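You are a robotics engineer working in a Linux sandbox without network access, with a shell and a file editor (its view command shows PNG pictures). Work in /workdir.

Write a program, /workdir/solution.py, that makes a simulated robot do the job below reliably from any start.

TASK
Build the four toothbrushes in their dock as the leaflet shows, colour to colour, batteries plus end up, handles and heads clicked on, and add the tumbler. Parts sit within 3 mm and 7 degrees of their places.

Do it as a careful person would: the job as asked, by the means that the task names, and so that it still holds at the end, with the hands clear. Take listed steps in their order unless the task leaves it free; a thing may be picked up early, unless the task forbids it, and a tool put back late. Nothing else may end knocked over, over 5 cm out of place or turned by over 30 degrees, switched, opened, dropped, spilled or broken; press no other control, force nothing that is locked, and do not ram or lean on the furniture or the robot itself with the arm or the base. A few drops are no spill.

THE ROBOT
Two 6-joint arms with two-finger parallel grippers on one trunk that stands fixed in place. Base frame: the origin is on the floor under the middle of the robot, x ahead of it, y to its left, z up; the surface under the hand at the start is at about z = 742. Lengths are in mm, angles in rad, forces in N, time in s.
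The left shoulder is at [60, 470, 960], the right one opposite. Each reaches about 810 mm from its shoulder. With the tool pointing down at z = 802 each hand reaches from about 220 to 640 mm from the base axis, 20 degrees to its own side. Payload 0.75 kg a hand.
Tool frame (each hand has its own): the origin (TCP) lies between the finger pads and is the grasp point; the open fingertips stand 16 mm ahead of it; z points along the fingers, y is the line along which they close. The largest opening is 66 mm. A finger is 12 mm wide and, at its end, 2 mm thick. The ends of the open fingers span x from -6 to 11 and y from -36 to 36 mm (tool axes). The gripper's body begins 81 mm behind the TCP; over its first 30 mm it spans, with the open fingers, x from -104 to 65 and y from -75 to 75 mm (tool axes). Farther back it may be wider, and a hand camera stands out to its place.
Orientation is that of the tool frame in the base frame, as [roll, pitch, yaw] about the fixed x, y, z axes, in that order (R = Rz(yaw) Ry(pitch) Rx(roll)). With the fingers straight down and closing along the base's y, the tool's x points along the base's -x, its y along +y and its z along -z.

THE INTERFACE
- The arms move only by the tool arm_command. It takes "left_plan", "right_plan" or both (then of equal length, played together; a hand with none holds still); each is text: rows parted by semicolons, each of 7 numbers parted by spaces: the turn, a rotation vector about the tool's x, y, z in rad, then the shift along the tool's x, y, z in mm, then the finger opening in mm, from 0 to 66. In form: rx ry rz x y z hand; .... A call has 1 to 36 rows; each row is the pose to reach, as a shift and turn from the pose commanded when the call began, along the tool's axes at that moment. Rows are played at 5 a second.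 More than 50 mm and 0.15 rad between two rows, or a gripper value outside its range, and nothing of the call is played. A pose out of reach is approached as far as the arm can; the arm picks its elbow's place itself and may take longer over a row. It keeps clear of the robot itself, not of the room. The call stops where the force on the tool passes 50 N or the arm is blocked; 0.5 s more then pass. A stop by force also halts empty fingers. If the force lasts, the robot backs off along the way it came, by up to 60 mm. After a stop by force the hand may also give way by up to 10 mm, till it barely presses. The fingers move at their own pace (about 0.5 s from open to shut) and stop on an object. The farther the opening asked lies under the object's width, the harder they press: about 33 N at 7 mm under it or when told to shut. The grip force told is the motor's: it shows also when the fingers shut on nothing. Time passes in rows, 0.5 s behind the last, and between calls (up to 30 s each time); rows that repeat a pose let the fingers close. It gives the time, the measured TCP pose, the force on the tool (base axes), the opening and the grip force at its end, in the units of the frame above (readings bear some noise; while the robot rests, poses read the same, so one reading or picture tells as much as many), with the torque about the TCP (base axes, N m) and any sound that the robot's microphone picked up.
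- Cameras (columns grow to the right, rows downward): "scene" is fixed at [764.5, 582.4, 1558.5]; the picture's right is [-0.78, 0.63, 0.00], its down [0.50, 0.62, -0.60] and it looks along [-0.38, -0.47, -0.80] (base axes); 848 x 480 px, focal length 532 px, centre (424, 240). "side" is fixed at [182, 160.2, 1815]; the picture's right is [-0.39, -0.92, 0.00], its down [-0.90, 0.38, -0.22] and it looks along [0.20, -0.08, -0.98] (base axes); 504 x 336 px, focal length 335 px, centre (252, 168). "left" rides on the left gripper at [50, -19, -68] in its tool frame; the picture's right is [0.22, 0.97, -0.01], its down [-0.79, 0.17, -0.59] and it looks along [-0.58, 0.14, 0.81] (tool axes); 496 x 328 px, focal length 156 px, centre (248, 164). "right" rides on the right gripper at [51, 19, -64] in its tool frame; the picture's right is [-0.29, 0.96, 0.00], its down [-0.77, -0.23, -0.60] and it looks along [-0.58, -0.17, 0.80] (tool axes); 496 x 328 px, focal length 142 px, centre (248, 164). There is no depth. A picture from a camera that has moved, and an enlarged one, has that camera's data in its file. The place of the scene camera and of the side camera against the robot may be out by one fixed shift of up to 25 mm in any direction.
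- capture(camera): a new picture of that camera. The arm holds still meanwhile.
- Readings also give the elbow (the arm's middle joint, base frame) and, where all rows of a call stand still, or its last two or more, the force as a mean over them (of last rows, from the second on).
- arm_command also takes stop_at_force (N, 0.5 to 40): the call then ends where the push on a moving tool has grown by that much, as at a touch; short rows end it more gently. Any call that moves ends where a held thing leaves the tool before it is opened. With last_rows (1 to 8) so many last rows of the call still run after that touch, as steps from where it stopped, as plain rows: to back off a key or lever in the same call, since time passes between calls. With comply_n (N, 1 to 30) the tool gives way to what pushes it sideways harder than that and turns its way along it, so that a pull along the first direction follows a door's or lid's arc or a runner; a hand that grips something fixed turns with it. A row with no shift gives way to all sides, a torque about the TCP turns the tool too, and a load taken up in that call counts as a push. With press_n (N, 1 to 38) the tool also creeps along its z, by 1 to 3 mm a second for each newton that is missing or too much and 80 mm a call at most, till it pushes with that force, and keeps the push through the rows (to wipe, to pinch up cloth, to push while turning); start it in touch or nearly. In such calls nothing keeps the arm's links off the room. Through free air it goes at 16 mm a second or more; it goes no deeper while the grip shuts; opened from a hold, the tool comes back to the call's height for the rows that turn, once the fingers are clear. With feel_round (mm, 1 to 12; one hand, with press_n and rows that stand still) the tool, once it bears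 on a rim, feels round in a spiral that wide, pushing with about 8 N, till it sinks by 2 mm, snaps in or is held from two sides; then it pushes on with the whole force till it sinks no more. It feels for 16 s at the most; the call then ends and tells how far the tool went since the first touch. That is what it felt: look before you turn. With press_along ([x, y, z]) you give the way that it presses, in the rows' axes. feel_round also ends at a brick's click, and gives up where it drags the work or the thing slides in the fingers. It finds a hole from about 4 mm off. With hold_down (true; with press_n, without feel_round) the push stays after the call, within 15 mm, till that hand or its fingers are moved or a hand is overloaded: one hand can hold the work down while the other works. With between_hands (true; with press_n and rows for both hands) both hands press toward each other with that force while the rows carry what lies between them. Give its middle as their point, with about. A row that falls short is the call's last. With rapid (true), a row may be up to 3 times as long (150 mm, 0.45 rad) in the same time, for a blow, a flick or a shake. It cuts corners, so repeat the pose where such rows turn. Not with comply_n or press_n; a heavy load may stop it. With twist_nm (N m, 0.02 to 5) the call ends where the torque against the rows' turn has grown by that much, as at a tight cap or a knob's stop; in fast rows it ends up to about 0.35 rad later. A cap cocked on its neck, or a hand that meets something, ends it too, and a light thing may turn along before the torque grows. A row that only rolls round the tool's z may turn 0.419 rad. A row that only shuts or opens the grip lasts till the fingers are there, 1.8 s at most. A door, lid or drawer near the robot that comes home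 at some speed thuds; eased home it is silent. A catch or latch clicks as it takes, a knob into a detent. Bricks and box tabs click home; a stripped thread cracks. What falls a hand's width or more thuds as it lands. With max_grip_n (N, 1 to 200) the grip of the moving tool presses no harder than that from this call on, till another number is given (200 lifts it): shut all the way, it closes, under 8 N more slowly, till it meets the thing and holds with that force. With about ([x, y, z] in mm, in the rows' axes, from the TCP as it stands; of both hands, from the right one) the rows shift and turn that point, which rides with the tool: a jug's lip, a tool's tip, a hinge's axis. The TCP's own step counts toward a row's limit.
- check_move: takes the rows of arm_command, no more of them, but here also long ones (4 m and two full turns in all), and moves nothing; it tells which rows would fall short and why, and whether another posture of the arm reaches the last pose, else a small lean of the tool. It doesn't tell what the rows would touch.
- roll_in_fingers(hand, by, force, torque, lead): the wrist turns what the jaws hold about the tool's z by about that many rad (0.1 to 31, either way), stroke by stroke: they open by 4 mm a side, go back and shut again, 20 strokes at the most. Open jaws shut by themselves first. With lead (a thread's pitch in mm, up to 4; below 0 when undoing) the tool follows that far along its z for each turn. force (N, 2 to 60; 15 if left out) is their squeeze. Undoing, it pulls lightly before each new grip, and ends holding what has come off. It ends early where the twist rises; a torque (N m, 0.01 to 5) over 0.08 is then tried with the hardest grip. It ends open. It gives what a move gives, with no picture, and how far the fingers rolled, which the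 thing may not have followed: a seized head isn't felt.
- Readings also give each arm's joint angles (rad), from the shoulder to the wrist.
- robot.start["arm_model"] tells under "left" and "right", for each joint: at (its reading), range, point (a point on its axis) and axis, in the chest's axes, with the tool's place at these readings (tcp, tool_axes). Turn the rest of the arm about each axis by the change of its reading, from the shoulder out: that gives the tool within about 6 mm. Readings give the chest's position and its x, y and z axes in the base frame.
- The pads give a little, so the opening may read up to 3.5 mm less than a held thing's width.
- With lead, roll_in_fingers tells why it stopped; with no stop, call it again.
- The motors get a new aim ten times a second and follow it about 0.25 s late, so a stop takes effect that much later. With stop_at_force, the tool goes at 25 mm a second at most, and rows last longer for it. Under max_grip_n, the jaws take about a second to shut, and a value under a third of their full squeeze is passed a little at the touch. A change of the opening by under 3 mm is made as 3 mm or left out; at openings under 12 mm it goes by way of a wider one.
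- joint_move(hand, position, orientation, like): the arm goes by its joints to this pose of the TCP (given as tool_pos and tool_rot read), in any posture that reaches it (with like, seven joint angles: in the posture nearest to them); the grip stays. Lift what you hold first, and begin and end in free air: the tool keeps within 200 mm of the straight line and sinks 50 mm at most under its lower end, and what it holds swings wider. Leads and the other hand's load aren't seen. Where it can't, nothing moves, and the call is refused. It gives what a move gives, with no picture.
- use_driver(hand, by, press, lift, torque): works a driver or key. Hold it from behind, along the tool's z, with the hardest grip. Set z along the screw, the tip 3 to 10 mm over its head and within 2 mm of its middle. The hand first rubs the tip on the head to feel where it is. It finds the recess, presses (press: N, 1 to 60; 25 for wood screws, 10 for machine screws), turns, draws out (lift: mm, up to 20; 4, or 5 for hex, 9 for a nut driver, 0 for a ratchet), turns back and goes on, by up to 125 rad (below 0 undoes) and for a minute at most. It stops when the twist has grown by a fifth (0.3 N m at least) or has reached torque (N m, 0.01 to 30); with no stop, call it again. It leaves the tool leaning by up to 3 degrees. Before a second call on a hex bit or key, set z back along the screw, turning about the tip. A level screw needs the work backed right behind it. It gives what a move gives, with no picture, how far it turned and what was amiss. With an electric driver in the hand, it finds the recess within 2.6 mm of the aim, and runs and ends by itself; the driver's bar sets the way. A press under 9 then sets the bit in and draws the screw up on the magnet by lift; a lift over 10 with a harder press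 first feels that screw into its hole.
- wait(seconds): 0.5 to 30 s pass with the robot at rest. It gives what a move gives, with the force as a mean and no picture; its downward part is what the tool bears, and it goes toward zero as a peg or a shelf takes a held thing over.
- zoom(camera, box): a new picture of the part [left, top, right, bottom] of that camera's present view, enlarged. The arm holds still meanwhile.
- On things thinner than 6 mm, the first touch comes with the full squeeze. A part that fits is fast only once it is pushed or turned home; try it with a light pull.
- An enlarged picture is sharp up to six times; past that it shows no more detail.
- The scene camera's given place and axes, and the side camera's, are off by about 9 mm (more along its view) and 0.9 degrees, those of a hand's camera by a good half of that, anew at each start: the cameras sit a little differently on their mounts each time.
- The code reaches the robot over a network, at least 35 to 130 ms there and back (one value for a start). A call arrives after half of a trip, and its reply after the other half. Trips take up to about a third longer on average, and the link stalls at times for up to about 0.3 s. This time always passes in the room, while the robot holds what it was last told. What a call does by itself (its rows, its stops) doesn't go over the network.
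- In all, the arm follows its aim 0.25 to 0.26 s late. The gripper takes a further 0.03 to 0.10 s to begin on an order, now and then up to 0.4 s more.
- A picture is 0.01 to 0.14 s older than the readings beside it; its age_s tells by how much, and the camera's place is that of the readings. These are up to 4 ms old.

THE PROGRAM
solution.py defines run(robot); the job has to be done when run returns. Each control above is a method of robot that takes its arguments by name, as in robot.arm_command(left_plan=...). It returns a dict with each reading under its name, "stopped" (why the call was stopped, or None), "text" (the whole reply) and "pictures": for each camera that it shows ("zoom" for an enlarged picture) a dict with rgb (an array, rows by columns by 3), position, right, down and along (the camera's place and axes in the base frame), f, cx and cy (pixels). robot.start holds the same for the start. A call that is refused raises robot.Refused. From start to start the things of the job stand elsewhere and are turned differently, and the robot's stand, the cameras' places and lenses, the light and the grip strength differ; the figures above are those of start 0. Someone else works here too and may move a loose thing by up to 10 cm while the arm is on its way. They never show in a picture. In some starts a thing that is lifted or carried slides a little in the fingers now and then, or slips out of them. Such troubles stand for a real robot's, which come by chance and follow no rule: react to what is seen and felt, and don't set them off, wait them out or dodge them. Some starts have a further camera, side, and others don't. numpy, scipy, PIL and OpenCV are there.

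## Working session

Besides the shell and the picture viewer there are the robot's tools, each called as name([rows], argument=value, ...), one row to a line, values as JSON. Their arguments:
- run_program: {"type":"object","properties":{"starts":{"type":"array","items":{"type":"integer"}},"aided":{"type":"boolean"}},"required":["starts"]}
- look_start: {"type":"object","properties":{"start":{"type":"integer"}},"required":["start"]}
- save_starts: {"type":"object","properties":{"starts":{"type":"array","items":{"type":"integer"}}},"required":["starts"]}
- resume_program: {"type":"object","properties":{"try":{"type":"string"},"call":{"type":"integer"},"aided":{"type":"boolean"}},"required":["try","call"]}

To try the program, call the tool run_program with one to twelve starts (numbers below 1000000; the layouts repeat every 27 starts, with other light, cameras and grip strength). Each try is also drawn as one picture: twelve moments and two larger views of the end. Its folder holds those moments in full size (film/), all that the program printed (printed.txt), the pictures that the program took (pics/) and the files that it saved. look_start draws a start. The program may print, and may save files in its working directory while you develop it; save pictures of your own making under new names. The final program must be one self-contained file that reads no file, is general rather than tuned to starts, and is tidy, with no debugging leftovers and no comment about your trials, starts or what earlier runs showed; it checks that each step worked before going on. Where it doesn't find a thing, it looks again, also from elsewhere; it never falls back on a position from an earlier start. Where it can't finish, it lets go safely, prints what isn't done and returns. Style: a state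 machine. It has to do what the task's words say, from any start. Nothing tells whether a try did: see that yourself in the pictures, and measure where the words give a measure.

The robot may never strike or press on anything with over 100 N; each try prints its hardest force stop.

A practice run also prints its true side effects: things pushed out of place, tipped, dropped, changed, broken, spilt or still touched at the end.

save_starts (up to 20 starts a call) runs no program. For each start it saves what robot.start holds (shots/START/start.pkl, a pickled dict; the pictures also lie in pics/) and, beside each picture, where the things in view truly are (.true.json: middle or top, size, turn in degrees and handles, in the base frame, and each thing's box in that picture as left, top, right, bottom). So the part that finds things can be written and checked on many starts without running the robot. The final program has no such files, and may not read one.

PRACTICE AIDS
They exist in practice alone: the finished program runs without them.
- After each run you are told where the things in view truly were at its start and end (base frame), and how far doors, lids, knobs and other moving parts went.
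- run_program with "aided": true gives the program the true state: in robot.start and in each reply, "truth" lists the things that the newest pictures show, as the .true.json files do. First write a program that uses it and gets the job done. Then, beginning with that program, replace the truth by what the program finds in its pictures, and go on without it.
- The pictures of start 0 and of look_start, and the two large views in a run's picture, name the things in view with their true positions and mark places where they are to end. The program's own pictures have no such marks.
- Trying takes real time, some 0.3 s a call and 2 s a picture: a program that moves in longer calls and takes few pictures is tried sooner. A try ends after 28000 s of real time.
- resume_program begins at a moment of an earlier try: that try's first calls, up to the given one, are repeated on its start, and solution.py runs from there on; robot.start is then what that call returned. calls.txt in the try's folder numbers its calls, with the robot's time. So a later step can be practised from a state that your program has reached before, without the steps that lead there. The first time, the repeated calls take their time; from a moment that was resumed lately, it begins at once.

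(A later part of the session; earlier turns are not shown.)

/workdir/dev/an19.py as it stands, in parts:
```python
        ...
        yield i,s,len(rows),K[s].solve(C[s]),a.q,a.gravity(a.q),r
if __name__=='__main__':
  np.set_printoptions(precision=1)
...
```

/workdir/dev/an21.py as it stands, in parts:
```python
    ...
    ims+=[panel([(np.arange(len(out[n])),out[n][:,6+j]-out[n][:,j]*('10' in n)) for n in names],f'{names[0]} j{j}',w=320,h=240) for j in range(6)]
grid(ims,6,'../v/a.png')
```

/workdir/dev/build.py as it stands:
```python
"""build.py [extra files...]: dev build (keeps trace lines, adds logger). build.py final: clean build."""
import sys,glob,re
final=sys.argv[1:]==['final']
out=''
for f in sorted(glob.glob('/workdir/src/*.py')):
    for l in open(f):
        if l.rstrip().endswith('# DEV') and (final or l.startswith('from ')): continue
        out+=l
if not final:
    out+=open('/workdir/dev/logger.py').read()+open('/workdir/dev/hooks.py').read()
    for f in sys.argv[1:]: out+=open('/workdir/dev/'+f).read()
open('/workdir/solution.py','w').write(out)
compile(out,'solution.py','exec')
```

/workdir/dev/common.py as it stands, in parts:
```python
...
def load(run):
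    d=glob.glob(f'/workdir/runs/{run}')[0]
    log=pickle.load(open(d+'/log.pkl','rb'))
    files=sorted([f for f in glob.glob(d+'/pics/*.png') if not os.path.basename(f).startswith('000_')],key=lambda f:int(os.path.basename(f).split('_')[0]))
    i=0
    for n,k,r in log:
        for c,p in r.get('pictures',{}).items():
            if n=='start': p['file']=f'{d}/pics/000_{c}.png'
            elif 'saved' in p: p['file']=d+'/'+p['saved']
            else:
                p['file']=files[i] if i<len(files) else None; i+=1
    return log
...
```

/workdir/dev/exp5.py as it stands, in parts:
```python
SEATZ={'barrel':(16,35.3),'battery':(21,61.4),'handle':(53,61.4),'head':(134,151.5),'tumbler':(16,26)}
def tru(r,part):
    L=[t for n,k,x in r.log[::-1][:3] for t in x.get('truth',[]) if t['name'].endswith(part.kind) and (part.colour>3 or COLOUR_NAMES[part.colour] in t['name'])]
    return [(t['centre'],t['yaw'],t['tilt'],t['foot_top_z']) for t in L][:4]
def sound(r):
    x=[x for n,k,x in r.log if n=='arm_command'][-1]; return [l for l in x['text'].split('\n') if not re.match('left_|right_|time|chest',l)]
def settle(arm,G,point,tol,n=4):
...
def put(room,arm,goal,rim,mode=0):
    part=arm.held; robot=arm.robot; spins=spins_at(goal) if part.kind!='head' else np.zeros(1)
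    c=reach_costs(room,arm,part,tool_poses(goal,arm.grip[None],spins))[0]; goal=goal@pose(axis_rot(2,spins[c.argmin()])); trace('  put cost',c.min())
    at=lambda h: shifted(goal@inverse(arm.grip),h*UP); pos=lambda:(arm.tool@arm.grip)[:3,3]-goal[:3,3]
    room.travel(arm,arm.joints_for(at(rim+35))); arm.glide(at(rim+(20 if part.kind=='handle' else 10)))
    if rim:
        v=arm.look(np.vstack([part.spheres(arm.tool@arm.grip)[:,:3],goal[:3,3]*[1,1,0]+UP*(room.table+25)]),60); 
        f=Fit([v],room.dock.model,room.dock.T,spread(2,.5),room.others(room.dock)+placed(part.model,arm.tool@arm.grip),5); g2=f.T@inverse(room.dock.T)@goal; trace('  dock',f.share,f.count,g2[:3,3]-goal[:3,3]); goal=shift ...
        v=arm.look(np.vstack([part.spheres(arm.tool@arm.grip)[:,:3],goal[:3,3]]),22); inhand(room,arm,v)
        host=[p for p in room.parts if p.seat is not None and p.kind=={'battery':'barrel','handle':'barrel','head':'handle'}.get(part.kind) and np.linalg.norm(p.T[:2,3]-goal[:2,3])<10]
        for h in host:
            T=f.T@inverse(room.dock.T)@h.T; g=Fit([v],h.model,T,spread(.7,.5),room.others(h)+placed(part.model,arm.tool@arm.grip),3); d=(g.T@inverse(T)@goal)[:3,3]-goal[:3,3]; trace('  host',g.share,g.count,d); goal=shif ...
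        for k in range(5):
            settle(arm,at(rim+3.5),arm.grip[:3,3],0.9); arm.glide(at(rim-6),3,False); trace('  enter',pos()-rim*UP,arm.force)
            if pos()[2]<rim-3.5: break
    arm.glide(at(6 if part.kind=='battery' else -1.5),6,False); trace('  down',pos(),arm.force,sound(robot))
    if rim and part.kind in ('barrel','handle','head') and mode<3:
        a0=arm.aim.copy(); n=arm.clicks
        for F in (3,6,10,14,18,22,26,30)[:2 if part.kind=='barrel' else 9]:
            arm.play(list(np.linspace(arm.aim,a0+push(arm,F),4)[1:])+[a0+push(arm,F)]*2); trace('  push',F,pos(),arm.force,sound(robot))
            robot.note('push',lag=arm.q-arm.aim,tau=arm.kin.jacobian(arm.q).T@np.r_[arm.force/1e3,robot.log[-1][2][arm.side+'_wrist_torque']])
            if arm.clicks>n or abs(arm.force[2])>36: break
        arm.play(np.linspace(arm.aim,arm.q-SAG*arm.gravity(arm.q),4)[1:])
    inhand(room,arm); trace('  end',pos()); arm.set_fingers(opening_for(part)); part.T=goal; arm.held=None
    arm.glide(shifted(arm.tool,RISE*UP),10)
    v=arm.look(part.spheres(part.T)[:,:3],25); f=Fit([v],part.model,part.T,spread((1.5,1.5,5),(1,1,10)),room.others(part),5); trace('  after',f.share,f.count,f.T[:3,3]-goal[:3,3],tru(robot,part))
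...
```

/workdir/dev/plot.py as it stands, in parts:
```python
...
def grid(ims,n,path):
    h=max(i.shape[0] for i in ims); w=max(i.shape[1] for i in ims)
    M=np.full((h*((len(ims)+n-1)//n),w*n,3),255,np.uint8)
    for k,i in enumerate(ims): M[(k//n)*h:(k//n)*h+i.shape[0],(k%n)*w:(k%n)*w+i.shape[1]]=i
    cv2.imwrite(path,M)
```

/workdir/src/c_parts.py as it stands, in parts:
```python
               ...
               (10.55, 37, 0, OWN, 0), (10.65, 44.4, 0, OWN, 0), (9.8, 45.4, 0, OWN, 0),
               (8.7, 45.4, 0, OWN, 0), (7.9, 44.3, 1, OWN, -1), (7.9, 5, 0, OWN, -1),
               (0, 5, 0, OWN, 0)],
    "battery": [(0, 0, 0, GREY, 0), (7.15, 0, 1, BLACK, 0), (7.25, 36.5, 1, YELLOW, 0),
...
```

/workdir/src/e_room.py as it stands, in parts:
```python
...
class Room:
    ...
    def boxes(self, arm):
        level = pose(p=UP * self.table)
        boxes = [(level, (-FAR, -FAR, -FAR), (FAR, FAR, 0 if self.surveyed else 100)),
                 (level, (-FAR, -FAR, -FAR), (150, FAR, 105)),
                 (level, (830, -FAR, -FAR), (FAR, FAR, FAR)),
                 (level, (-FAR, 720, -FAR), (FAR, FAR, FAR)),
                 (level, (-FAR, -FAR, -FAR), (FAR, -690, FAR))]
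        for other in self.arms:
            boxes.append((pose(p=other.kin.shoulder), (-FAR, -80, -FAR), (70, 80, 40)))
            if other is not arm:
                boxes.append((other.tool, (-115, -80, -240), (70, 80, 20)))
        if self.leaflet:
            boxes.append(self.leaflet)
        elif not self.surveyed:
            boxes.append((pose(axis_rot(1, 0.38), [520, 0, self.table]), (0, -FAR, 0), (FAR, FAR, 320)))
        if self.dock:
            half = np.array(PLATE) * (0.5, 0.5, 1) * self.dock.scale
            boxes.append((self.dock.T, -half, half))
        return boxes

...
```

```bash
cd /workdir; grep -v scan runs/009_start0/trace.txt | cut -c1-170 | sed 's/\.0\([],)]\)/\1/g' | tail -n +8
```

```text
[89] plan orange barrel end 0 side 0 tilt 0 cost 1.14 0.58 direct 1.14
[93]   look 0.82 105 [-0.    0.04 -0.74] 6.81 [([258, 176, 764], 24, 0, [742, 787]), ([258, 176, 764], 24, 0, [742, 787])]
[96]   settle 1 [-0.62  0.6  -1.11]
[97]   shut 25.40 33.70
[99]   inhand 0.92 92 [ 0.34  1.38 -0.17] [-0.47  0.13 -0.43] gap 25.40
[99]   put cost 0.56
[102]   dock 0.92 109 [-0.44  0.69  1.07]
[103]   inhand 0.88 86 [ 0.16 -0.08 -0.18] [ 0.06 -0.06  0.01] gap 25.40
[104]   settle 0 [ 0.1  -0.13 -0.77]
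[105]   enter [ 0.45 -0.42 -5.51] [ 0.8 -1.4  2.5]
[106]   down [ 0.09 -0.64 -1.04] [ 0.2 -0.8  2. ] ["left joints allow a turn about the tool's z of: [2.967, -2.967]"]
[107]   push 3 [ 0.17 -0.71 -1.03] [ 0.5 -1.2  6.5] ["left joints allow a turn about the tool's z of: [2.967, -2.967]"]
[108]   push 6 [ 0.17 -0.68 -1.06] [ 3.1 -3.8 12.8] ["left joints allow a turn about the tool's z of: [2.967, -2.967]"]
[110]   inhand 0.70 69 [-0.59  0.16  0.51] [ 0.01 -0.72 -0.12] gap 25.40
[110]   end [ 1.03 -1.33 -1.73]
[113]   after 0.83 75 [-0.04 -0.31 -1.61] [([349, 90, 781], -19, 0, [758, 803]), ([349, 90, 781], -19, 0, [758, 803])]
[113] plan green barrel end 0 side 0 tilt 0 cost 1.13 0.57 direct 1.13
[116]   look 0.74 94 [ 0.43 -0.18 -0.72] 10.78 [([312, 230, 764], -35, 0, [742, 787]), ([312, 230, 764], -35, 0, [742, 787])]
[119]   settle 1 [ 0.45 -0.51  0.68]
[120]   shut 25.00 32.70
[122]   inhand 0.88 84 [-0.15 -0.06  0.07] [-0.31 -0.18  0.01] gap 25.00
[122]   put cost 0.53
[125]   dock 0.74 111 [-0.56 -0.03  0.46]
[126]   inhand 0.86 84 [ 0.16 -0.04 -0.16] [-0.27  0.14 -0.  ] gap 25.00
[128]   settle 1 [-0.78  0.26 -0.54]
[129]   enter [ 0.3   0.27 -4.81] [ 2.1 -1.8  2.8]
[130]   down [ 0.48 -0.17 -0.32] [ 2.4 -2.6  2.2] ["left joints allow a turn about the tool's z of: [3.142, -2.967]"]
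[131]   push 3 [ 0.55 -0.19 -0.75] [ 3.8 -5.4 10.8] ["left joints allow a turn about the tool's z of: [3.142, -2.967]"]
[132]   push 6 [ 0.45 -0.17 -0.63] [-1.1  3.  10.2] ["left joints allow a turn about the tool's z of: [3.142, -2.967]"]
[134]   inhand 0.76 72 [-0.73  0.25  0.71] [-0.34 -1.39  0.08] gap 25.00
[134]   end [ 1.91 -1.03 -1.46]
[137]   after 0.83 77 [ 0.02  0.32 -0.81] [([357, 37, 781], -67, 0, [758, 803]), ([357, 37, 781], -67, 0, [758, 803])]
[137] plan purple barrel end 0 side 0 tilt 24 cost 1.25 0.70 direct 1.25
[140]   look 0.88 118 [-0.05 -1.27 -0.98] 20.37 [([237, 447, 764], 21, 0, [742, 787]), ([237, 447, 764], 21, 0, [742, 787])]
[142]   settle 0 [0.91 0.13 0.77]
[143]   shut 25.00 32.90
[145]   inhand 0.90 103 [-0.17  0.98 -0.52] [ 0.3  -0.22 -0.57] gap 25.00
[145]   put cost 0.58
[148]   dock 0.88 106 [0.09 0.22 0.28]
[149]   inhand 0.84 93 [-0.02  0.05  0.12] [ 0.26  0.09 -0.41] gap 25.00
[150]   settle 0 [-0.34 -0.28 -1.05]
[151]   enter [ 0.04 -1.06 -4.1 ] [-0.4 -2.1  3.6]
[152]   down [-0.14 -1.11  0.28] [ 1.6 -2.3  2.7] ["left joints allow a turn about the tool's z of: [2.269, -3.665]"]
[153]   push 3 [-0.05 -1.36 -0.48] [-0.1 -1.   5.8] ["left joints allow a turn about the tool's z of: [2.269, -3.665]"]
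[154]   push 6 [-0.09 -1.36 -0.51] [-0.4 -0.4  8.8] ["left joints allow a turn about the tool's z of: [2.269, -3.665]"]
[156]   inhand 0.65 73 [ 0.5  -0.19 -0.65] [-0.38  0.28  0.65] gap 25.00
[156]   end [ 0.03 -0.45 -0.15]
[159]   after 0.81 81 [-0.21 -0.51 -0.53] [([365, -15, 781], 53, 0, [758, 803]), ([365, -15, 781], 53, 0, [758, 803])]
[159] plan blue barrel end 0 side 0 tilt 24 cost 1.23 0.63 direct 1.23
[162]   look 0.90 123 [-0.17  0.98 -0.49] -0.81 [([570, 445, 764], 138, 0, [742, 787]), ([570, 445, 764], 138, 0, [742, 787])]
[165]   settle 1 [-0.29  0.47 -0.65]
[166]   shut 25.40 33.20
[168]   inhand 0.90 103 [-0.52  0.21 -0.35] [ 0.24 -0.21 -0.39] gap 25.40
[168]   put cost 0.65
[171]   dock 0.88 151 [ 0.   -0.41  0.05]
[172]   inhand 0.81 92 [ 0.15 -0.01 -0.09] [-0.03  0.03  0.07] gap 25.40
[176]   settle 3 [-0.1  -0.89  0.08]
[177]   enter [ 0.78 -0.16 -5.59] [-0.3 -0.6  1.9]
[178]   down [ 0.35 -0.68 -0.33] [ 1.6 -1.2  2.9] ["left joints allow a turn about the tool's z of: [2.793, -3.142]"]
[179]   push 3 [ 0.66 -1.4  -0.53] [0.4 0.4 9.7] ["left joints allow a turn about the tool's z of: [2.793, -3.142]"]
[180]   push 6 [ 0.57 -1.46 -0.53] [ 2.3 -2.4 12.7] ["left joints allow a turn about the tool's z of: [2.793, -3.142]"]
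[182]   inhand 0.68 78 [-0.07 -0.09 -0.06] [-0.07 -0.12  0.11] gap 25.40
[182]   end [ 0.87 -1.49 -0.27]
[185]   after 0.83 91 [ 0.69 -0.72 -0.51] [([373, -69, 781], 27, 0, [758, 803]), ([373, -69, 781], 27, 0, [758, 803])]
[185] plan battery end 0 side 0 tilt 12 cost 0.96 0.49 direct 0.96
[188]   look 0.89 122 [-0.15 -0.45  0.39] -0.27 [([618, 312, 768], -140, 0, [742, 793]), ([366, 389, 768], 170, 0, [742, 793]), ([479, 9, 768.
[190]   settle 0 [ 0.18 -0.6   0.2 ]
[191]   shut 12.70 32.80
[193]   inhand 1.00 74 [0.01 0.28 0.18] [ 0.24 -0.18 -0.17] gap 12.70
[193]   put cost 0.48
[196]   dock 0.85 147 [-0.25  0.26 -0.21]
[197]   inhand 0.93 62 [-0.05  0.04  0.01] [ 0.17  0.4  -0.12] gap 12.70
[197]   host 0.59 29 [-0.19 -0.42 -0.19]
[198]   settle 0 [ 0.68 -0.34 -0.74]
[199]   enter [-1.56 -1.63 -5.97] [ 0.9 -0.4  3.7]
[200]   down [0.61 0.85 6.85] [-0.2 -0.3  4.6] ["left joints allow a turn about the tool's z of: [2.967, -2.967]"]
[201]   inhand 0.36 26 [0.03 0.03 0.04] [-0.16 -0.51  0.12] gap 12.70
[201]   end [1.03 0.63 6.8 ]
[204]   after 0.73 33 [-1.03  0.11  0.7 ] [([349, 89, 792], 167, 0, [766, 818]), ([366, 389, 768], 170, 0, [742, 793]), ([479, 9, 768], -65.
[204] plan battery end 0 side 0 tilt 12 cost 1.02 0.55 direct 1.02
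[207]   look 0.87 123 [-0.39  0.47  0.47] 2.32 [([349, 89, 792], 167, 0, [766, 818]), ([366, 389, 768], 170, 0, [742, 793]), ([479, 9, 768],
[209]   settle 0 [ 0.02 -0.17  0.66]
[210]   shut 13.00 33.00
[212]   inhand 0.96 72 [-0.02 -0.26  0.29] [-0.42 -0.15  0.37] gap 13.00
[212]   put cost 0.51
[215]   dock 0.87 183 [-0.01 -0.08 -0.32]
[216]   inhand 0.80 55 [ 0.09  0.   -0.08] [ 0.3   0.24 -0.24] gap 13.00
[216]   host 0.63 29 [ 0.27  0.21 -0.15]
[220]   settle 3 [-0.01 -0.82 -0.44]
[221]   enter [-0.28  0.67 -6.56] [ 1.4 -2.6  2.7]
[222]   down [-0.08  1.14  6.12] [-0.5  0.3  3.1] ["left joints allow a turn about the tool's z of: [3.142, -2.967]"]
[223]   inhand 0.39 29 [ 0.15  0.02 -0.17] [ 0.01 -0.57 -0.01] gap 13.00
[223]   end [0.14 0.88 6.24]
[226]   after 0.79 48 [-0.13  1.55  5.15] [([349, 89, 792], 167, 0, [766, 818]), ([358, 38, 792], -139, 0, [766, 818]), ([479, 9, 768], -65.
[226] plan battery end 0 side 0 tilt 24 cost 1.07 0.59 direct 1.07
[229]   look 0.85 122 [-0.52  0.9   0.58] -1.64 [([349, 89, 792], 167, 0, [766, 818]), ([358, 38, 792], -139, 0, [766, 818]), ([479, 9, 768]
[231]   settle 0 [-0.69  0.19 -0.5 ]
[232]   shut 13.00 32.90
[234]   inhand 0.95 73 [-0.15 -0.25  0.1 ] [ 0.03 -0.3   0.01] gap 13.00
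[234]   put cost 0.50
[237]   dock 0.94 118 [-0.12  0.08 -0.  ]
[238]   inhand 0.78 49 [-0.05 -0.02  0.07] [ 0.34  0.5  -0.57] gap 13.00
[238]   host 0.69 34 [-0.14 -0.13 -0.26]
[239]   settle 0 [ 0.45  0.06 -1.08]
[240]   enter [ 0.4   0.55 -4.94] [ 1.2 -0.1  2.4]
[241]   down [0.76 0.48 7.41] [-0.3  0.7  3.3] ["left joints allow a turn about the tool's z of: [2.269, -3.665]"]
[242]   inhand 0.35 26 [-0.14 -0.08  0.22] [-1.05 -0.05  1.83] gap 13.00
[242]   end [2.22 0.43 7.29]
[245]   after 0.70 59 [-0.4  -0.35  3.69] [([349, 89, 792], 167, 0, [766, 818]), ([358, 38, 792], -139, 0, [766, 818]), ([364, -16, 792], -1
[245] plan battery end 0 side 0 tilt 24 cost 1.05 0.58 direct 1.05
[248]   look 0.91 129 [-0.03 -0.13 -0.34] 0.82 [([349, 89, 792], 167, 0, [766, 818]), ([358, 38, 792], -139, 0, [766, 818]), ([364, -16, 792.0
[252]   settle 2 [ 0.48  0.07 -0.41]
[253]   shut 13.00 33.00
[255]   inhand 0.97 74 [-0.07  0.63 -0.88] [ 0.25 -0.59 -0.38] gap 13.00
[255]   put cost 0.49
[258]   dock 0.96 151 [-0.15 -0.14  0.07]
[259]   inhand 0.84 56 [-0.2   0.1   0.42] [ 0.22  0.83 -0.36] gap 13.00
[259]   host 0.75 38 [ 0.39 -0.3   0.15]
[262]   settle 2 [-0.51 -0.12  0.68]
[263]   enter [-0.21  0.37 -6.34] [-0.7  0.   3. ]
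[264]   down [ 0.44 -0.05  7.23] [ 1.  -0.5  5.4] ["left joints allow a turn about the tool's z of: [2.793, -3.142]"]
[265]   inhand 0.36 27 [ 0.28  0.1  -0.31] [ 0.5  -1.64 -0.91] gap 13.00
[265]   end [ 0.29 -1.33  7.43]
[268]   after 0.79 58 [-0.48  0.    3.93] [([349, 89, 792], 167, 0, [766, 818]), ([358, 38, 792], -139, 0, [766, 818]), ([364, -16, 792], -1
[268] SETBACK no hand can bring the orange handle to its place
[270] SETBACK no hand can bring the green handle to its place
[272] SETBACK no hand can bring the purple handle to its place
[274] SETBACK no hand can bring the blue handle to its place
[276] SETBACK no hand can bring the orange head to its place
[277] SETBACK no hand can bring the green head to its place
[278] SETBACK no hand can bring the purple head to its place
[279] plan tumbler end 0 side 0 tilt 36 cost 1.44 0.63 direct 1.44
[282]   look 0.58 70 [1.83 2.19 0.44] 2.16 [([474, 111, 780], 51, 0, [742, 819]), ([474, 111, 780], 51, 0, [742, 819])]
[284]   settle 0 [-1.07 -0.26 -0.19]
[285]   shut 52.10 12.80
[287]   inhand 0.70 64 [-1.02 -1.27  2.77] [-0.6  -0.01  0.8 ] gap 52.10
[287]   put cost 0.79
[290]   dock 0.79 63 [-0.1  -0.32 -0.07]
[291]   inhand 0.75 62 [ 0.46 -0.07 -1.04] [-0.09 -0.57  0.25] gap 52.10
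[292]   settle 0 [ 0.15 -0.09 -0.44]
[293]   enter [-0.81  1.68 -8.47] [-1.2  1.9  1.8]
[294]   down [ 0.13 -0.36  0.72] [-0.8  1.1  5.5] ["left joints allow a turn about the tool's z of: [3.316, -2.618]"]
[295]   inhand 0.64 58 [-0.67  0.08  0.71] [ 0.    0.44 -0.08] gap 52.30
[295]   end [ 0.39 -0.64  0.52]
[298]   after 0.90 83 [-0.38  0.07  0.92] [([383, -131, 797], 103, 0, [758, 835]), ([383, -131, 797], 103, 0, [758, 835])]
[299] cpu 23.16
```

```bash
cd /workdir; sed -i 's/boxes.append((other.tool, /boxes.append((other.tool_at(PARKED), /' src/e_room.py
sed -i "s/left_|right_|time|chest/left|right|time|chest/; s/'battery':(21,/'battery':(24,/; s/at(6 if part.kind/at(4.5 if part.kind/; s/for t in L\]\[:4\]/for t in L][:1]/; s/part.kind in ('barrel','handle','head') and mode/part.kind in ('handle','head') and mode/" dev/exp5.py; sed -i 's/(7.9, 5, 0, OWN, -1)/(7.9, 8, 0, OWN, -1)/; s/(0, 5, 0, OWN, 0)/(0, 8, 0, OWN, 0)/' src/c_parts.py; python dev/build.py exp3.py exp5.py
```

```text
(no output)
```

run_program(starts=[0,9], aided=true)

```text
start 0: the program ran to its end; ended at 726 s after 468 calls; force stops 1, the hardest at 53 N; side effects: none; picture: runs/010_start0/film.png
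truly, at the start (base frame, mm): toothbrush dock middle [366.0, -22.0, 759.0], turned -81.0 degrees; orange battery barrel middle [258.0, 176.0, 764.0], turned 24.0 degrees; battery middle [618.0, 312.0, 768.0], turned -140.0 degrees; green battery barrel middle [312.0, 230.0, 764.0], turned -35.0 degrees; battery middle [366.0, 389.0, 768.0], turned 170.0 degrees; purple battery barrel middle [237.0, 447.0, 764.0], turned 21.0 degrees; battery middle [479.0, 9.0, 768.0], turned -65.0 degrees; blue battery barrel middle [570.0, 445.0, 764.0], turned 138.0 degrees; battery middle [398.0, 266.0, 768.0], turned 128.0 degrees; rinsing tumbler middle [474.0, 111.0, 780.0], turned 51.0 degrees; orange motor handle middle [484.0, -225.0, 754.0], turned -170.0 degrees; orange brush head middle [331.0, -275.0, 791.0], turned -109.0 degrees; green motor handle middle [560.0, -149.0, 754.0], turned -104.0 degrees; green brush head middle [330.0, -243.0, 791.0], turned -104.0 degrees; purple motor handle middle [555.0, -352.0, 754.0], turned 158.0 degrees; purple brush head middle [317.0, -355.0, 791.0], turned -110.0 degrees
truly, at the end (base frame, mm): toothbrush dock middle [366.0, -22.0, 759.0], turned -81.0 degrees; orange battery barrel middle [350.0, 90.0, 781.0], turned 110.0 degrees; battery middle [350.0, 90.0, 792.0], turned 168.0 degrees; green battery barrel middle [357.0, 37.0, 781.0], turned -53.0 degrees; battery middle [365.0, -17.0, 792.0], turned -154.0 degrees; purple battery barrel middle [365.0, -16.0, 781.0], turned 56.0 degrees; battery middle [357.0, 36.0, 792.0], turned -133.0 degrees; blue battery barrel middle [374.0, -68.0, 781.0], turned 27.0 degrees; battery middle [374.0, -69.0, 792.0], turned 168.0 degrees; rinsing tumbler middle [382.0,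 -131.0, 797.0], turned 131.0 degrees; orange motor handle middle [350.0, 90.0, 844.0], turned -145.0 degrees; orange brush head middle [330.0, -274.0, 791.0], turned -106.0 degrees; green motor handle middle [445.0, 78.0, 754.0], turned -175.0 degrees; green brush head middle [336.0, 13.0, 795.0], turned -75.0 degrees; purple motor handle middle [547.0, -342.0, 754.0], turned 148.0 degrees; purple brush head middle [333.0, -72.0, 762.0], turned -51.0 degrees
missing ['green head', 'blue head']
purple handle the right arm was stopped: stopped in row 3 (right hand): the held thing left the tool; the commanded pose is now the measured one
blue handle no hand can bring the blue handle to its place
orange head the right arm was stopped: stopped in row 5 (right hand): the force on the tool passed its limit at 53 N (the readings are from after the stop); the commanded pose is now the measured one

start 9: the program ran to its end; ended at 592 s after 443 calls; force stops 1, the hardest at 52 N; side effects: none; picture: runs/010_start9/film.png
truly, at the start (base frame, mm): toothbrush dock middle [335.0, -19.0, 761.0], turned -97.0 degrees; orange battery barrel middle [667.0, 251.0, 766.0], turned -43.0 degrees; battery middle [443.0, 462.0, 769.0], turned 70.0 degrees; green battery barrel middle [320.0, 321.0, 766.0], turned 130.0 degrees; battery middle [336.0, 470.0, 769.0], turned 93.0 degrees; purple battery barrel middle [420.0, 169.0, 766.0], turned 2.0 degrees; battery middle [543.0, 212.0, 769.0], turned -76.0 degrees; blue battery barrel middle [500.0, 199.0, 766.0], turned 42.0 degrees; battery middle [297.0, 210.0, 769.0], turned -112.0 degrees; rinsing tumbler middle [519.0, 39.0, 781.0], turned -122.0 degrees; orange motor handle middle [480.0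, -311.0, 756.0], turned -108.0 degrees; orange brush head middle [222.0, -270.0, 792.0], turned -73.0 degrees; green motor handle middle [346.0, -418.0, 756.0], turned -145.0 degrees; green brush head middle [257.0, -364.0, 792.0], turned -67.0 degrees; purple motor handle middle [453.0, -47.0, 756.0], turned 57.0 degrees; purple brush head middle [221.0, -213.0, 792.0], turned -83.0 degrees
truly, at the end (base frame, mm): toothbrush dock middle [335.0, -18.0, 761.0], turned -97.0 degrees; orange battery barrel middle [349.0, 87.0, 781.0], turned -142.0 degrees; battery middle [342.0, 38.0, 792.0], turned 82.0 degrees; green battery barrel middle [343.0, 38.0, 781.0], turned -26.0 degrees; battery middle [349.0, 87.0, 792.0], turned -83.0 degrees; purple battery barrel middle [335.0, -12.0, 781.0], turned -53.0 degrees; battery middle [329.0, -61.0, 792.0], turned -141.0 degrees; blue battery barrel middle [329.0, -61.0, 781.0], turned -70.0 degrees; battery middle [336.0, -12.0, 792.0], turned 153.0 degrees; rinsing tumbler middle [322.0, -120.0, 796.0], turned -143.0 degrees; orange motor handle middle [466.0, -302.0, 756.0], turned -102.0 degrees; orange brush head middle [250.0, -282.0, 792.0], turned -68.0 degrees; green motor handle middle [343.0, 38.0, 841.0], turned -161.0 degrees; green brush head middle [327.0, -333.0, 757.0], turned -149.0 degrees; purple motor handle middle [460.0, -39.0, 756.0], turned 48.0 degrees; purple brush head middle [246.0, -226.0, 792.0], turned -78.0 degrees
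missing ['orange head', 'purple head', 'blue head', 'battery']
orange handle the right arm was stopped: stopped in row 7 (right hand): the held thing left the tool; the commanded pose is now the measured one
purple handle gone
blue handle the right arm was stopped: stopped in row 3 (right hand): the held thing left the tool; the commanded pose is now the measured one
orange head the right arm was stopped: stopped in row 4 (right hand): the force on the tool passed its limit at 52 N (the readings are from after the stop); the commanded pose is now the measured one
green head gone
purple head gone
```

```bash
cd /workdir; grep -v scan runs/010_start0/trace.txt | cut -c1-170 | sed 's/\.0\([],)]\)/\1/g; s/  */ /g' | sed -n '/plan orange handle/,/plan tumbler/p' | grep -v "put cost\|settle"
```

```text
[253] plan orange handle end 0 side 1 tilt 68 cost 3.90 3.05 direct 3.90
[257] look 0.97 173 [ 0.17 -0.08 -0.24] 85.84 [([484, -225, 754], -170, 93, [736, 772])]
[260] shut 23.80 33.40
[262] inhand 0.77 75 [0.15 0.53 0.09] [-0. -0.35 0.12] gap 23.80
[265] dock 0.00 0 [ 0. -0. 0.]
[266] inhand 0.69 63 [ 0.05 0.17 -0.16] [ 0.02 -0.11 -0.16] gap 23.80
[266] host 0.58 22 [ 0.33 0.01 -0.03]
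[268] enter [ 0.32 1.84 -4.72] [-1.7 -3.6 2.3]
[269] down [0.2 1.39 2.01] [-0.6 1.5 5. ] []
[270] push 3 [-0.17 1.18 1.95] [-1. -4.4 9.2] []
[271] push 6 [-0.05 1.55 1.68] [ 0.1 2.9 11.9] []
[272] push 10 [-0.17 1.32 1.45] [-0.1 -1.4 16.5] []
[273] push 14 [-0.09 1.1 1.14] [ 0.5 -2.5 21.5] []
[274] push 18 [-0.27 1.31 1.06] [ 0.1 1.6 23.5] []
[275] push 22 [-0.33 1.2 0.14] [ 0.4 0.2 25.7] ['heard: snap']
[276] push 26 [-0.33 1.2 0.14] [-0.1 0.9 26.3] []
[277] push 30 [-0.33 1.19 0.06] [-0.5 0.7 25.6] []
[279] inhand 0.67 64 [-0.13 0.01 0.1 ] [ 0.01 0.61 -0.12] gap 23.80
[279] end [-0.31 1.19 3.69]
[282] after 0.77 82 [0.05 0.86 0.99] [([350, 90, 844], -145, 0, [795, 893])]
[282] plan green handle end 34 side 1 tilt 90 cost 13.72 3.69 direct inf
[285] look 0.92 166 [ 0.93 0.71 -0.05] 150.91 [([560, -149, 754], -104, 93, [736, 772])]
[291] shut 24.00 32.60
[293] inhand 0.95 93 [-0.4 3.1 -0.06] [-2.05 -0.4 0.83] gap 24.00
[296] down [4.1 4.29 4.35] [-3.4 -2.3 2.8] []
[297] inhand 0.98 93 [ 0.01 0.03 -0.04] [-0.02 -0.1 -0.11] gap 24.00
[297] end [4.15 4.27 4.31]
[300] after 0.42 74 [11.46 1.24 1.31] [([451, -260, 754], -42, 93, [733, 774])]
[300] plan green handle end 0 side 1 tilt 68 cost 3.72 2.60 direct 3.72
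[303] look 0.89 156 [16.25 -1.23 -0.28] -133.85 [([451, -260, 754], -42, 93, [733, 774])]
[309] shut 24.20 32.80
[311] inhand 0.97 112 [-0.35 0.03 -0.01] [ 0.01 -0.02 -0.21] gap 24.20
[314] dock 0.70 14 [ 0.22 0.32 -0.04]
[315] inhand 0.64 67 [-0.01 0.05 0.01] [ 0.02 0.05 -0.14] gap 24.20
[315] host 0.00 0 [ 0. -0. 0.]
[320] enter [3.68 3.25 5.29] [-1.6 -6.3 8.6]
[325] enter [2.47 4.95 5.02] [-2.7 -7.4 8.3]
[330] enter [3.08 5.62 5.72] [-2.7 -7.9 6.5]
[335] enter [2.93 6.13 5.35] [-2.2 -6.6 7.1]
[340] enter [2.78 5.37 4.89] [-1.9 -8.1 6.2]
[341] down [ 2.85 4.42 11.82] [-2.1 -2.8 9.9] []
[342] push 3 [2.85 3.25 8.44] [-1. -1.1 10.6] []
[343] push 6 [2.91 3.07 8.16] [-0.4 0.8 13.2] []
[344] push 10 [3.01 3.04 8. ] [-0.4 -1. 18.6] []
[345] push 14 [3.09 2.86 7.91] [-0.4 -1.3 21.9] []
[346] push 18 [3.03 3.73 7.23] [-0.1 3. 27. ] []
[347] push 22 [3.1 3.7 7.17] [ 0.3 -1.7 28.1] []
[348] push 26 [3.1 3.7 7.17] [-0.7 -1.4 28.6] []
[349] push 30 [3.1 3.7 7.17] [-0.6 -1.5 28.1] []
[351] inhand 0.63 67 [-1.03 0.37 0.33] [ 0.12 2.92 -2.19] gap 24.20
[351] end [ 4.46 9.29 31.75]
[354] after 0.27 4 [-0.43 -0.7 -4.4 ] [([445, 78, 754], -175, 93, [736, 772])]
[354] plan purple handle end 0 side 1 tilt 68 cost 4.62 3.72 direct 4.62
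[357] look 0.98 176 [-0.13 1.34 0.41] 53.12 [([555, -352, 754], 158, 93, [736, 772])]
[363] shut 21.10 32.90
[364] SETBACK the right arm was stopped: stopped in row 3 (right hand): the held thing left the tool; the commanded pose is now the measured one
[366] SETBACK no hand can bring the blue handle to its place
[368] plan orange head end 0 side 1 tilt -30 cost 4.47 3.22 direct 4.47
[372] look 0.79 107 [-0.35 -0. -1.69] -109.38 [([331, -275, 791], -109, 0, [754, 827])]
[374] SETBACK the right arm was stopped: stopped in row 5 (right hand): the force on the tool passed its limit at 53 N (the readings are from after the stop); the command
[376] plan green head end 0 side 1 tilt 36 cost 2.68 2.07 direct 2.68
[380] look 0.82 148 [ 2.23 -1.49 -0.13] -104.06 [([330, -244, 791], -104, 0, [754, 827])]
[386] shut 12.70 33.30
[388] inhand 0.97 30 [-0.75 -0.14 0.92] [ 0.13 0.31 -0.36] gap 12.70
[391] dock 0.94 123 [-0.12 0.31 -0.21]
[392] inhand 0.96 24 [-0.34 -0.15 0.61] [-0.06 0.41 0.23] gap 12.70
[392] host 0.11 6 [ 0.01 -0.25 0.03]
[395] enter [-0.02 -1.4 -7.35] [0.1 1.5 1.7]
[396] down [-0.33 -1.12 -2.61] [-2.1 -2.5 2. ] ['stops so far: 1, the hardest at 53 N']
[397] push 3 [-0.73 -1.63 -7.35] [0.4 1.2 2.4] ['stops so far: 1, the hardest at 53 N']
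[398] push 6 [ -1.73 -3.24 -12.28] [-0.7 0. 2.7] ['stops so far: 1, the hardest at 53 N']
[399] push 10 [ -4.63 -4.47 -19.99] [ 0.3 -0.7 2. ] ['stops so far: 1, the hardest at 53 N']
[400] push 14 [ -5.93 -7.22 -28.43] [-0.1 -4.5 0.4] ['stops so far: 1, the hardest at 53 N']
[401] push 18 [ -7.31 -9.73 -35.27] [-0.1 -2.8 1.6] ['stops so far: 1, the hardest at 53 N']
[402] push 22 [ -9.68 -11.42 -41.86] [-0.1 -1.4 1.1] ['stops so far: 1, the hardest at 53 N']
[403] push 26 [-10.95 -13.47 -47.71] [-0.8 -2.4 2.4] ['stops so far: 1, the hardest at 53 N']
[404] push 30 [-12.28 -16.59 -54.85] [0.1 1.1 2.7] ['stops so far: 1, the hardest at 53 N']
[406] inhand 0.94 31 [ 0.24 0.02 -0.45] [-0.13 -0.18 0.36] gap 12.70
[406] end [-13.15 -15.98 -54.06]
[409] after 0.16 11 [ 0.14 -0.57 3.5 ] [([336, 13, 795], -75, 0, [758, 832])]
[409] plan purple head end 0 side 1 tilt 24 cost 1.30 0.75 direct 1.30
[412] look 0.80 145 [ 0.12 -0.83 -0.34] -113.08 [([318, -354, 791], -110, 0, [754, 827])]
[418] shut 12.70 33.30
[420] inhand 0.90 18 [-1.41 -0.16 0.2 ] [-0.2 -1.19 0.44] gap 12.70
[423] dock 0.83 94 [-0.28 0.01 0.49]
[424] inhand 1.00 14 [ 0. -0.08 0.05] [ 0.09 -0.2 -0.06] gap 12.70
[429] enter [-0.56 -0.77 -8.78] [-3.2 -2.2 1.4]
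[430] down [ 1.31 -0.74 -2.51] [-0.5 -0.6 3.3] ['stops so far: 1, the hardest at 53 N']
[431] push 3 [ 1.9 -3.09 -8.29] [1.8 0.4 1.9] ['stops so far: 1, the hardest at 53 N']
[432] push 6 [ 0.2 -5.44 -14.13] [-5.7 -6.7 1.3] ['stops so far: 1, the hardest at 53 N']
[433] push 10 [ -0.28 -6.58 -19.92] [-2.9 -2.2 0.2] ['stops so far: 1, the hardest at 53 N']
[434] push 14 [ -1.06 -8.29 -24.03] [-1.5 -0.3 1.4] ['stops so far: 1, the hardest at 53 N']
[435] push 18 [ -2.5 -10.35 -30.56] [1.3 1.1 2. ] ['stops so far: 1, the hardest at 53 N']
[436] push 22 [ -3.45 -14.14 -38.78] [-7.6 -8.2 0.8] ['stops so far: 1, the hardest at 53 N']
[437] push 26 [ -3.1 -14.15 -40.9 ] [1.1 1. 1.4] ['stops so far: 1, the hardest at 53 N']
[438] push 30 [ -3.85 -17.74 -48.91] [2.7 1.2 1.6] ['stops so far: 1, the hardest at 53 N']
[440] inhand 0.90 18 [-0.17 -0.06 0.17] [0.04 0.24 0. ] gap 12.70
[440] end [ -4.24 -18.08 -48.79]
[443] after 0.13 16 [-1.21 -1.29 -0.21] [([333, -72, 762], -51, 95, [747, 776])]
[443] plan tumbler end 0 side 0 tilt 48 cost 2.50 0.78 direct 2.50
```

```bash
cd /workdir; grep -v scan runs/010_start9/trace.txt | cut -c1-120 | sed 's/\.0\([],)]\)/\1/g; s/  */ /g' | sed -n '/plan orange handle/,/plan green head/p' | grep -v "put cost"; grep "settle" runs/010_start0/trace.txt | sed -n '17,28p'; cd dev; cat > show.py <<'E'
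"""show.py run n n n: pictures by call number"""
from common import *
def pics(log):
    out={}; c=0
    for n,k,r in log[1:]:
        if n.startswith('note'): continue
        c+=1
        for p in r['pictures'].values(): out[c]=p
    return out
if __name__=='__main__':
    ims=[]
    for a in sys.argv[1:]:
        if 'start' in a: P=pics(load(a)); continue
        n=min(k for k in P if k>=int(a)); im=cv2.imread(P[n]['file']); cv2.putText(im,str(n),(5,20),0,.7,(255,255,255),2); ims.append(im)
    grid(ims,min(4,len(ims)),'../v/a.png')
E
python show.py 010_start0 257 262 265 266 282 293 314 315 357 372 388 391
```

```text
[318] plan orange handle end 0 side 1 tilt 68 cost 4.87 3.86 direct 4.87
[322] look 0.96 174 [ 0.14 -0.3 -0.57] 149.05 [([480, -311, 756], -108, 93, [739, 773])]
[326] settle 2 [ 0.57 -0.3 0.08]
[327] shut 22.40 31.80
[328] SETBACK the right arm was stopped: stopped in row 7 (right hand): the held thing left the tool; the commanded pose
[330] plan green handle end 0 side 1 tilt 68 cost 4.55 3.63 direct 4.55
[334] look 0.97 177 [ 0.33 -0.18 -0.04] 112.64 [([346, -418, 756], -145, 93, [739, 773])]
[338] settle 2 [-0.51 -0.51 -0.78]
[339] shut 22.40 32.60
[341] inhand 0.96 128 [-0.35 -0.31 0.16] [ 0.01 0.24 -0.14] gap 22.40
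[344] dock 0.00 0 [ 0. -0. 0.]
[345] inhand 0.65 86 [ 0.01 0.03 -0.15] [ 0.01 -0.13 -0.17] gap 22.40
[345] host 0.00 0 [ 0. -0. 0.]
[346] settle 0 [-0.15 0.45 -0.14]
[347] enter [-0.77 1.24 -5.78] [-0.8 -6.4 3.4]
[348] down [-0.09 1.4 1.78] [0.3 3. 4.7] []
[349] push 3 [0.1 1.43 1.55] [-0.3 -0.1 7.2] []
[350] push 6 [0.24 1.01 1.29] [ 0.2 -3.5 12.5] []
[351] push 10 [0.18 1.25 0.48] [-0.7 -0.1 17.2] ['heard: snap']
[352] push 14 [0.26 1.24 0.48] [-0.4 1.4 21.3] []
[353] push 18 [0.32 1.29 0.48] [-0.6 2.3 23. ] []
[354] push 22 [0.4 1.3 0.38] [-1.1 1.5 22.9] []
[355] push 26 [0.48 1.29 0.39] [-0.5 2.1 22.9] []
[356] push 30 [0.48 1.29 0.39] [-1.1 1.7 22.9] []
[358] inhand 0.62 80 [-0.22 -0.01 0.15] [ 0.02 1.23 -0.25] gap 22.40
[358] end [ 0.53 3.07 11.3 ]
[361] after 0.00 0 [0. 0. 0.] [([343, 38, 841], -161, 0, [795, 887])]
[361] plan purple handle end 34 side 1 tilt 90 cost 14.89 4.14 direct inf
[364] look 0.98 171 [ 0.36 -1.16 -0.27] -45.80 [([453, -47, 756], 57, 93, [739, 773])]
[369] settle 3 [ 4.72 5.86 18.06]
[370] shut 0.00 24.00
[372] inhand 0.36 21 [-4.1 0.25 0.26] [ 0. 0.42 -2.05] gap 0.00
[375] down [2.87 5.58 9.12] [-2.3 -1.8 1.5] []
[376] inhand 0.05 3 [0.26 0.22 0.25] [-0.49 -0.11 1.5 ] gap 0.00
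[376] end [1.9 6.64 8.82]
[379] after 0.01 2 [-1.42 -1.55 0.1 ] [([460, -39, 756], 48, 93, [737, 775])]
[379] plan purple handle end 0 side 1 tilt 68 cost 4.07 3.15 direct 4.07
[382] look 0.01 2 [-4.44 -5.44 0.03] -137.01 [([460, -39, 756], 48, 93, [737, 775])]
[382] SETBACK gone
[384] plan blue handle end 0 side 1 tilt 68 cost 5.32 4.47 direct 5.32
[387] look 0.98 177 [ 0.38 -0.1 -0.5 ] -0.64 []
[392] settle 3 [ 3.94 3.48 14.47]
[393] shut 18.90 31.90
[394] SETBACK the right arm was stopped: stopped in row 3 (right hand): the held thing left the tool; the commanded pose
[396] plan orange head end 0 side 1 tilt -30 cost 2.63 1.28 direct 2.63
[401] look 0.62 85 [ 5.41 -2.22 0.2 ] -73.38 [([222, -270, 792], -73, 0, [757, 826])]
[403] SETBACK the right arm was stopped: stopped in row 4 (right hand): the force on the tool passed its limit at 52 N (
[405] plan green head end 0 side 1 tilt 24 cost 1.26 0.78 direct 1.26
[247]   settle 0 [ 0.67  0.22 -0.32]
[259]   settle 0 [-0.2  -1.17 -0.14]
[267]   settle 0 [0.15 0.18 0.45]
[290]   settle 3 [2.08 2.89 8.14]
[308]   settle 3 [2.76 2.96 4.32]
[319]   settle 3 [1.51 0.81 3.63]
[324]   settle 3 [0.87 0.73 2.38]
[329]   settle 3 [0.37 0.99 2.28]
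[334]   settle 3 [ 0.34 -0.96  1.66]
[339]   settle 3 [-0.18  0.28  1.25]
[362]   settle 3 [ 6.59 10.77 14.62]
[385]   settle 3 [-0.41 -0.1  -0.06]
```

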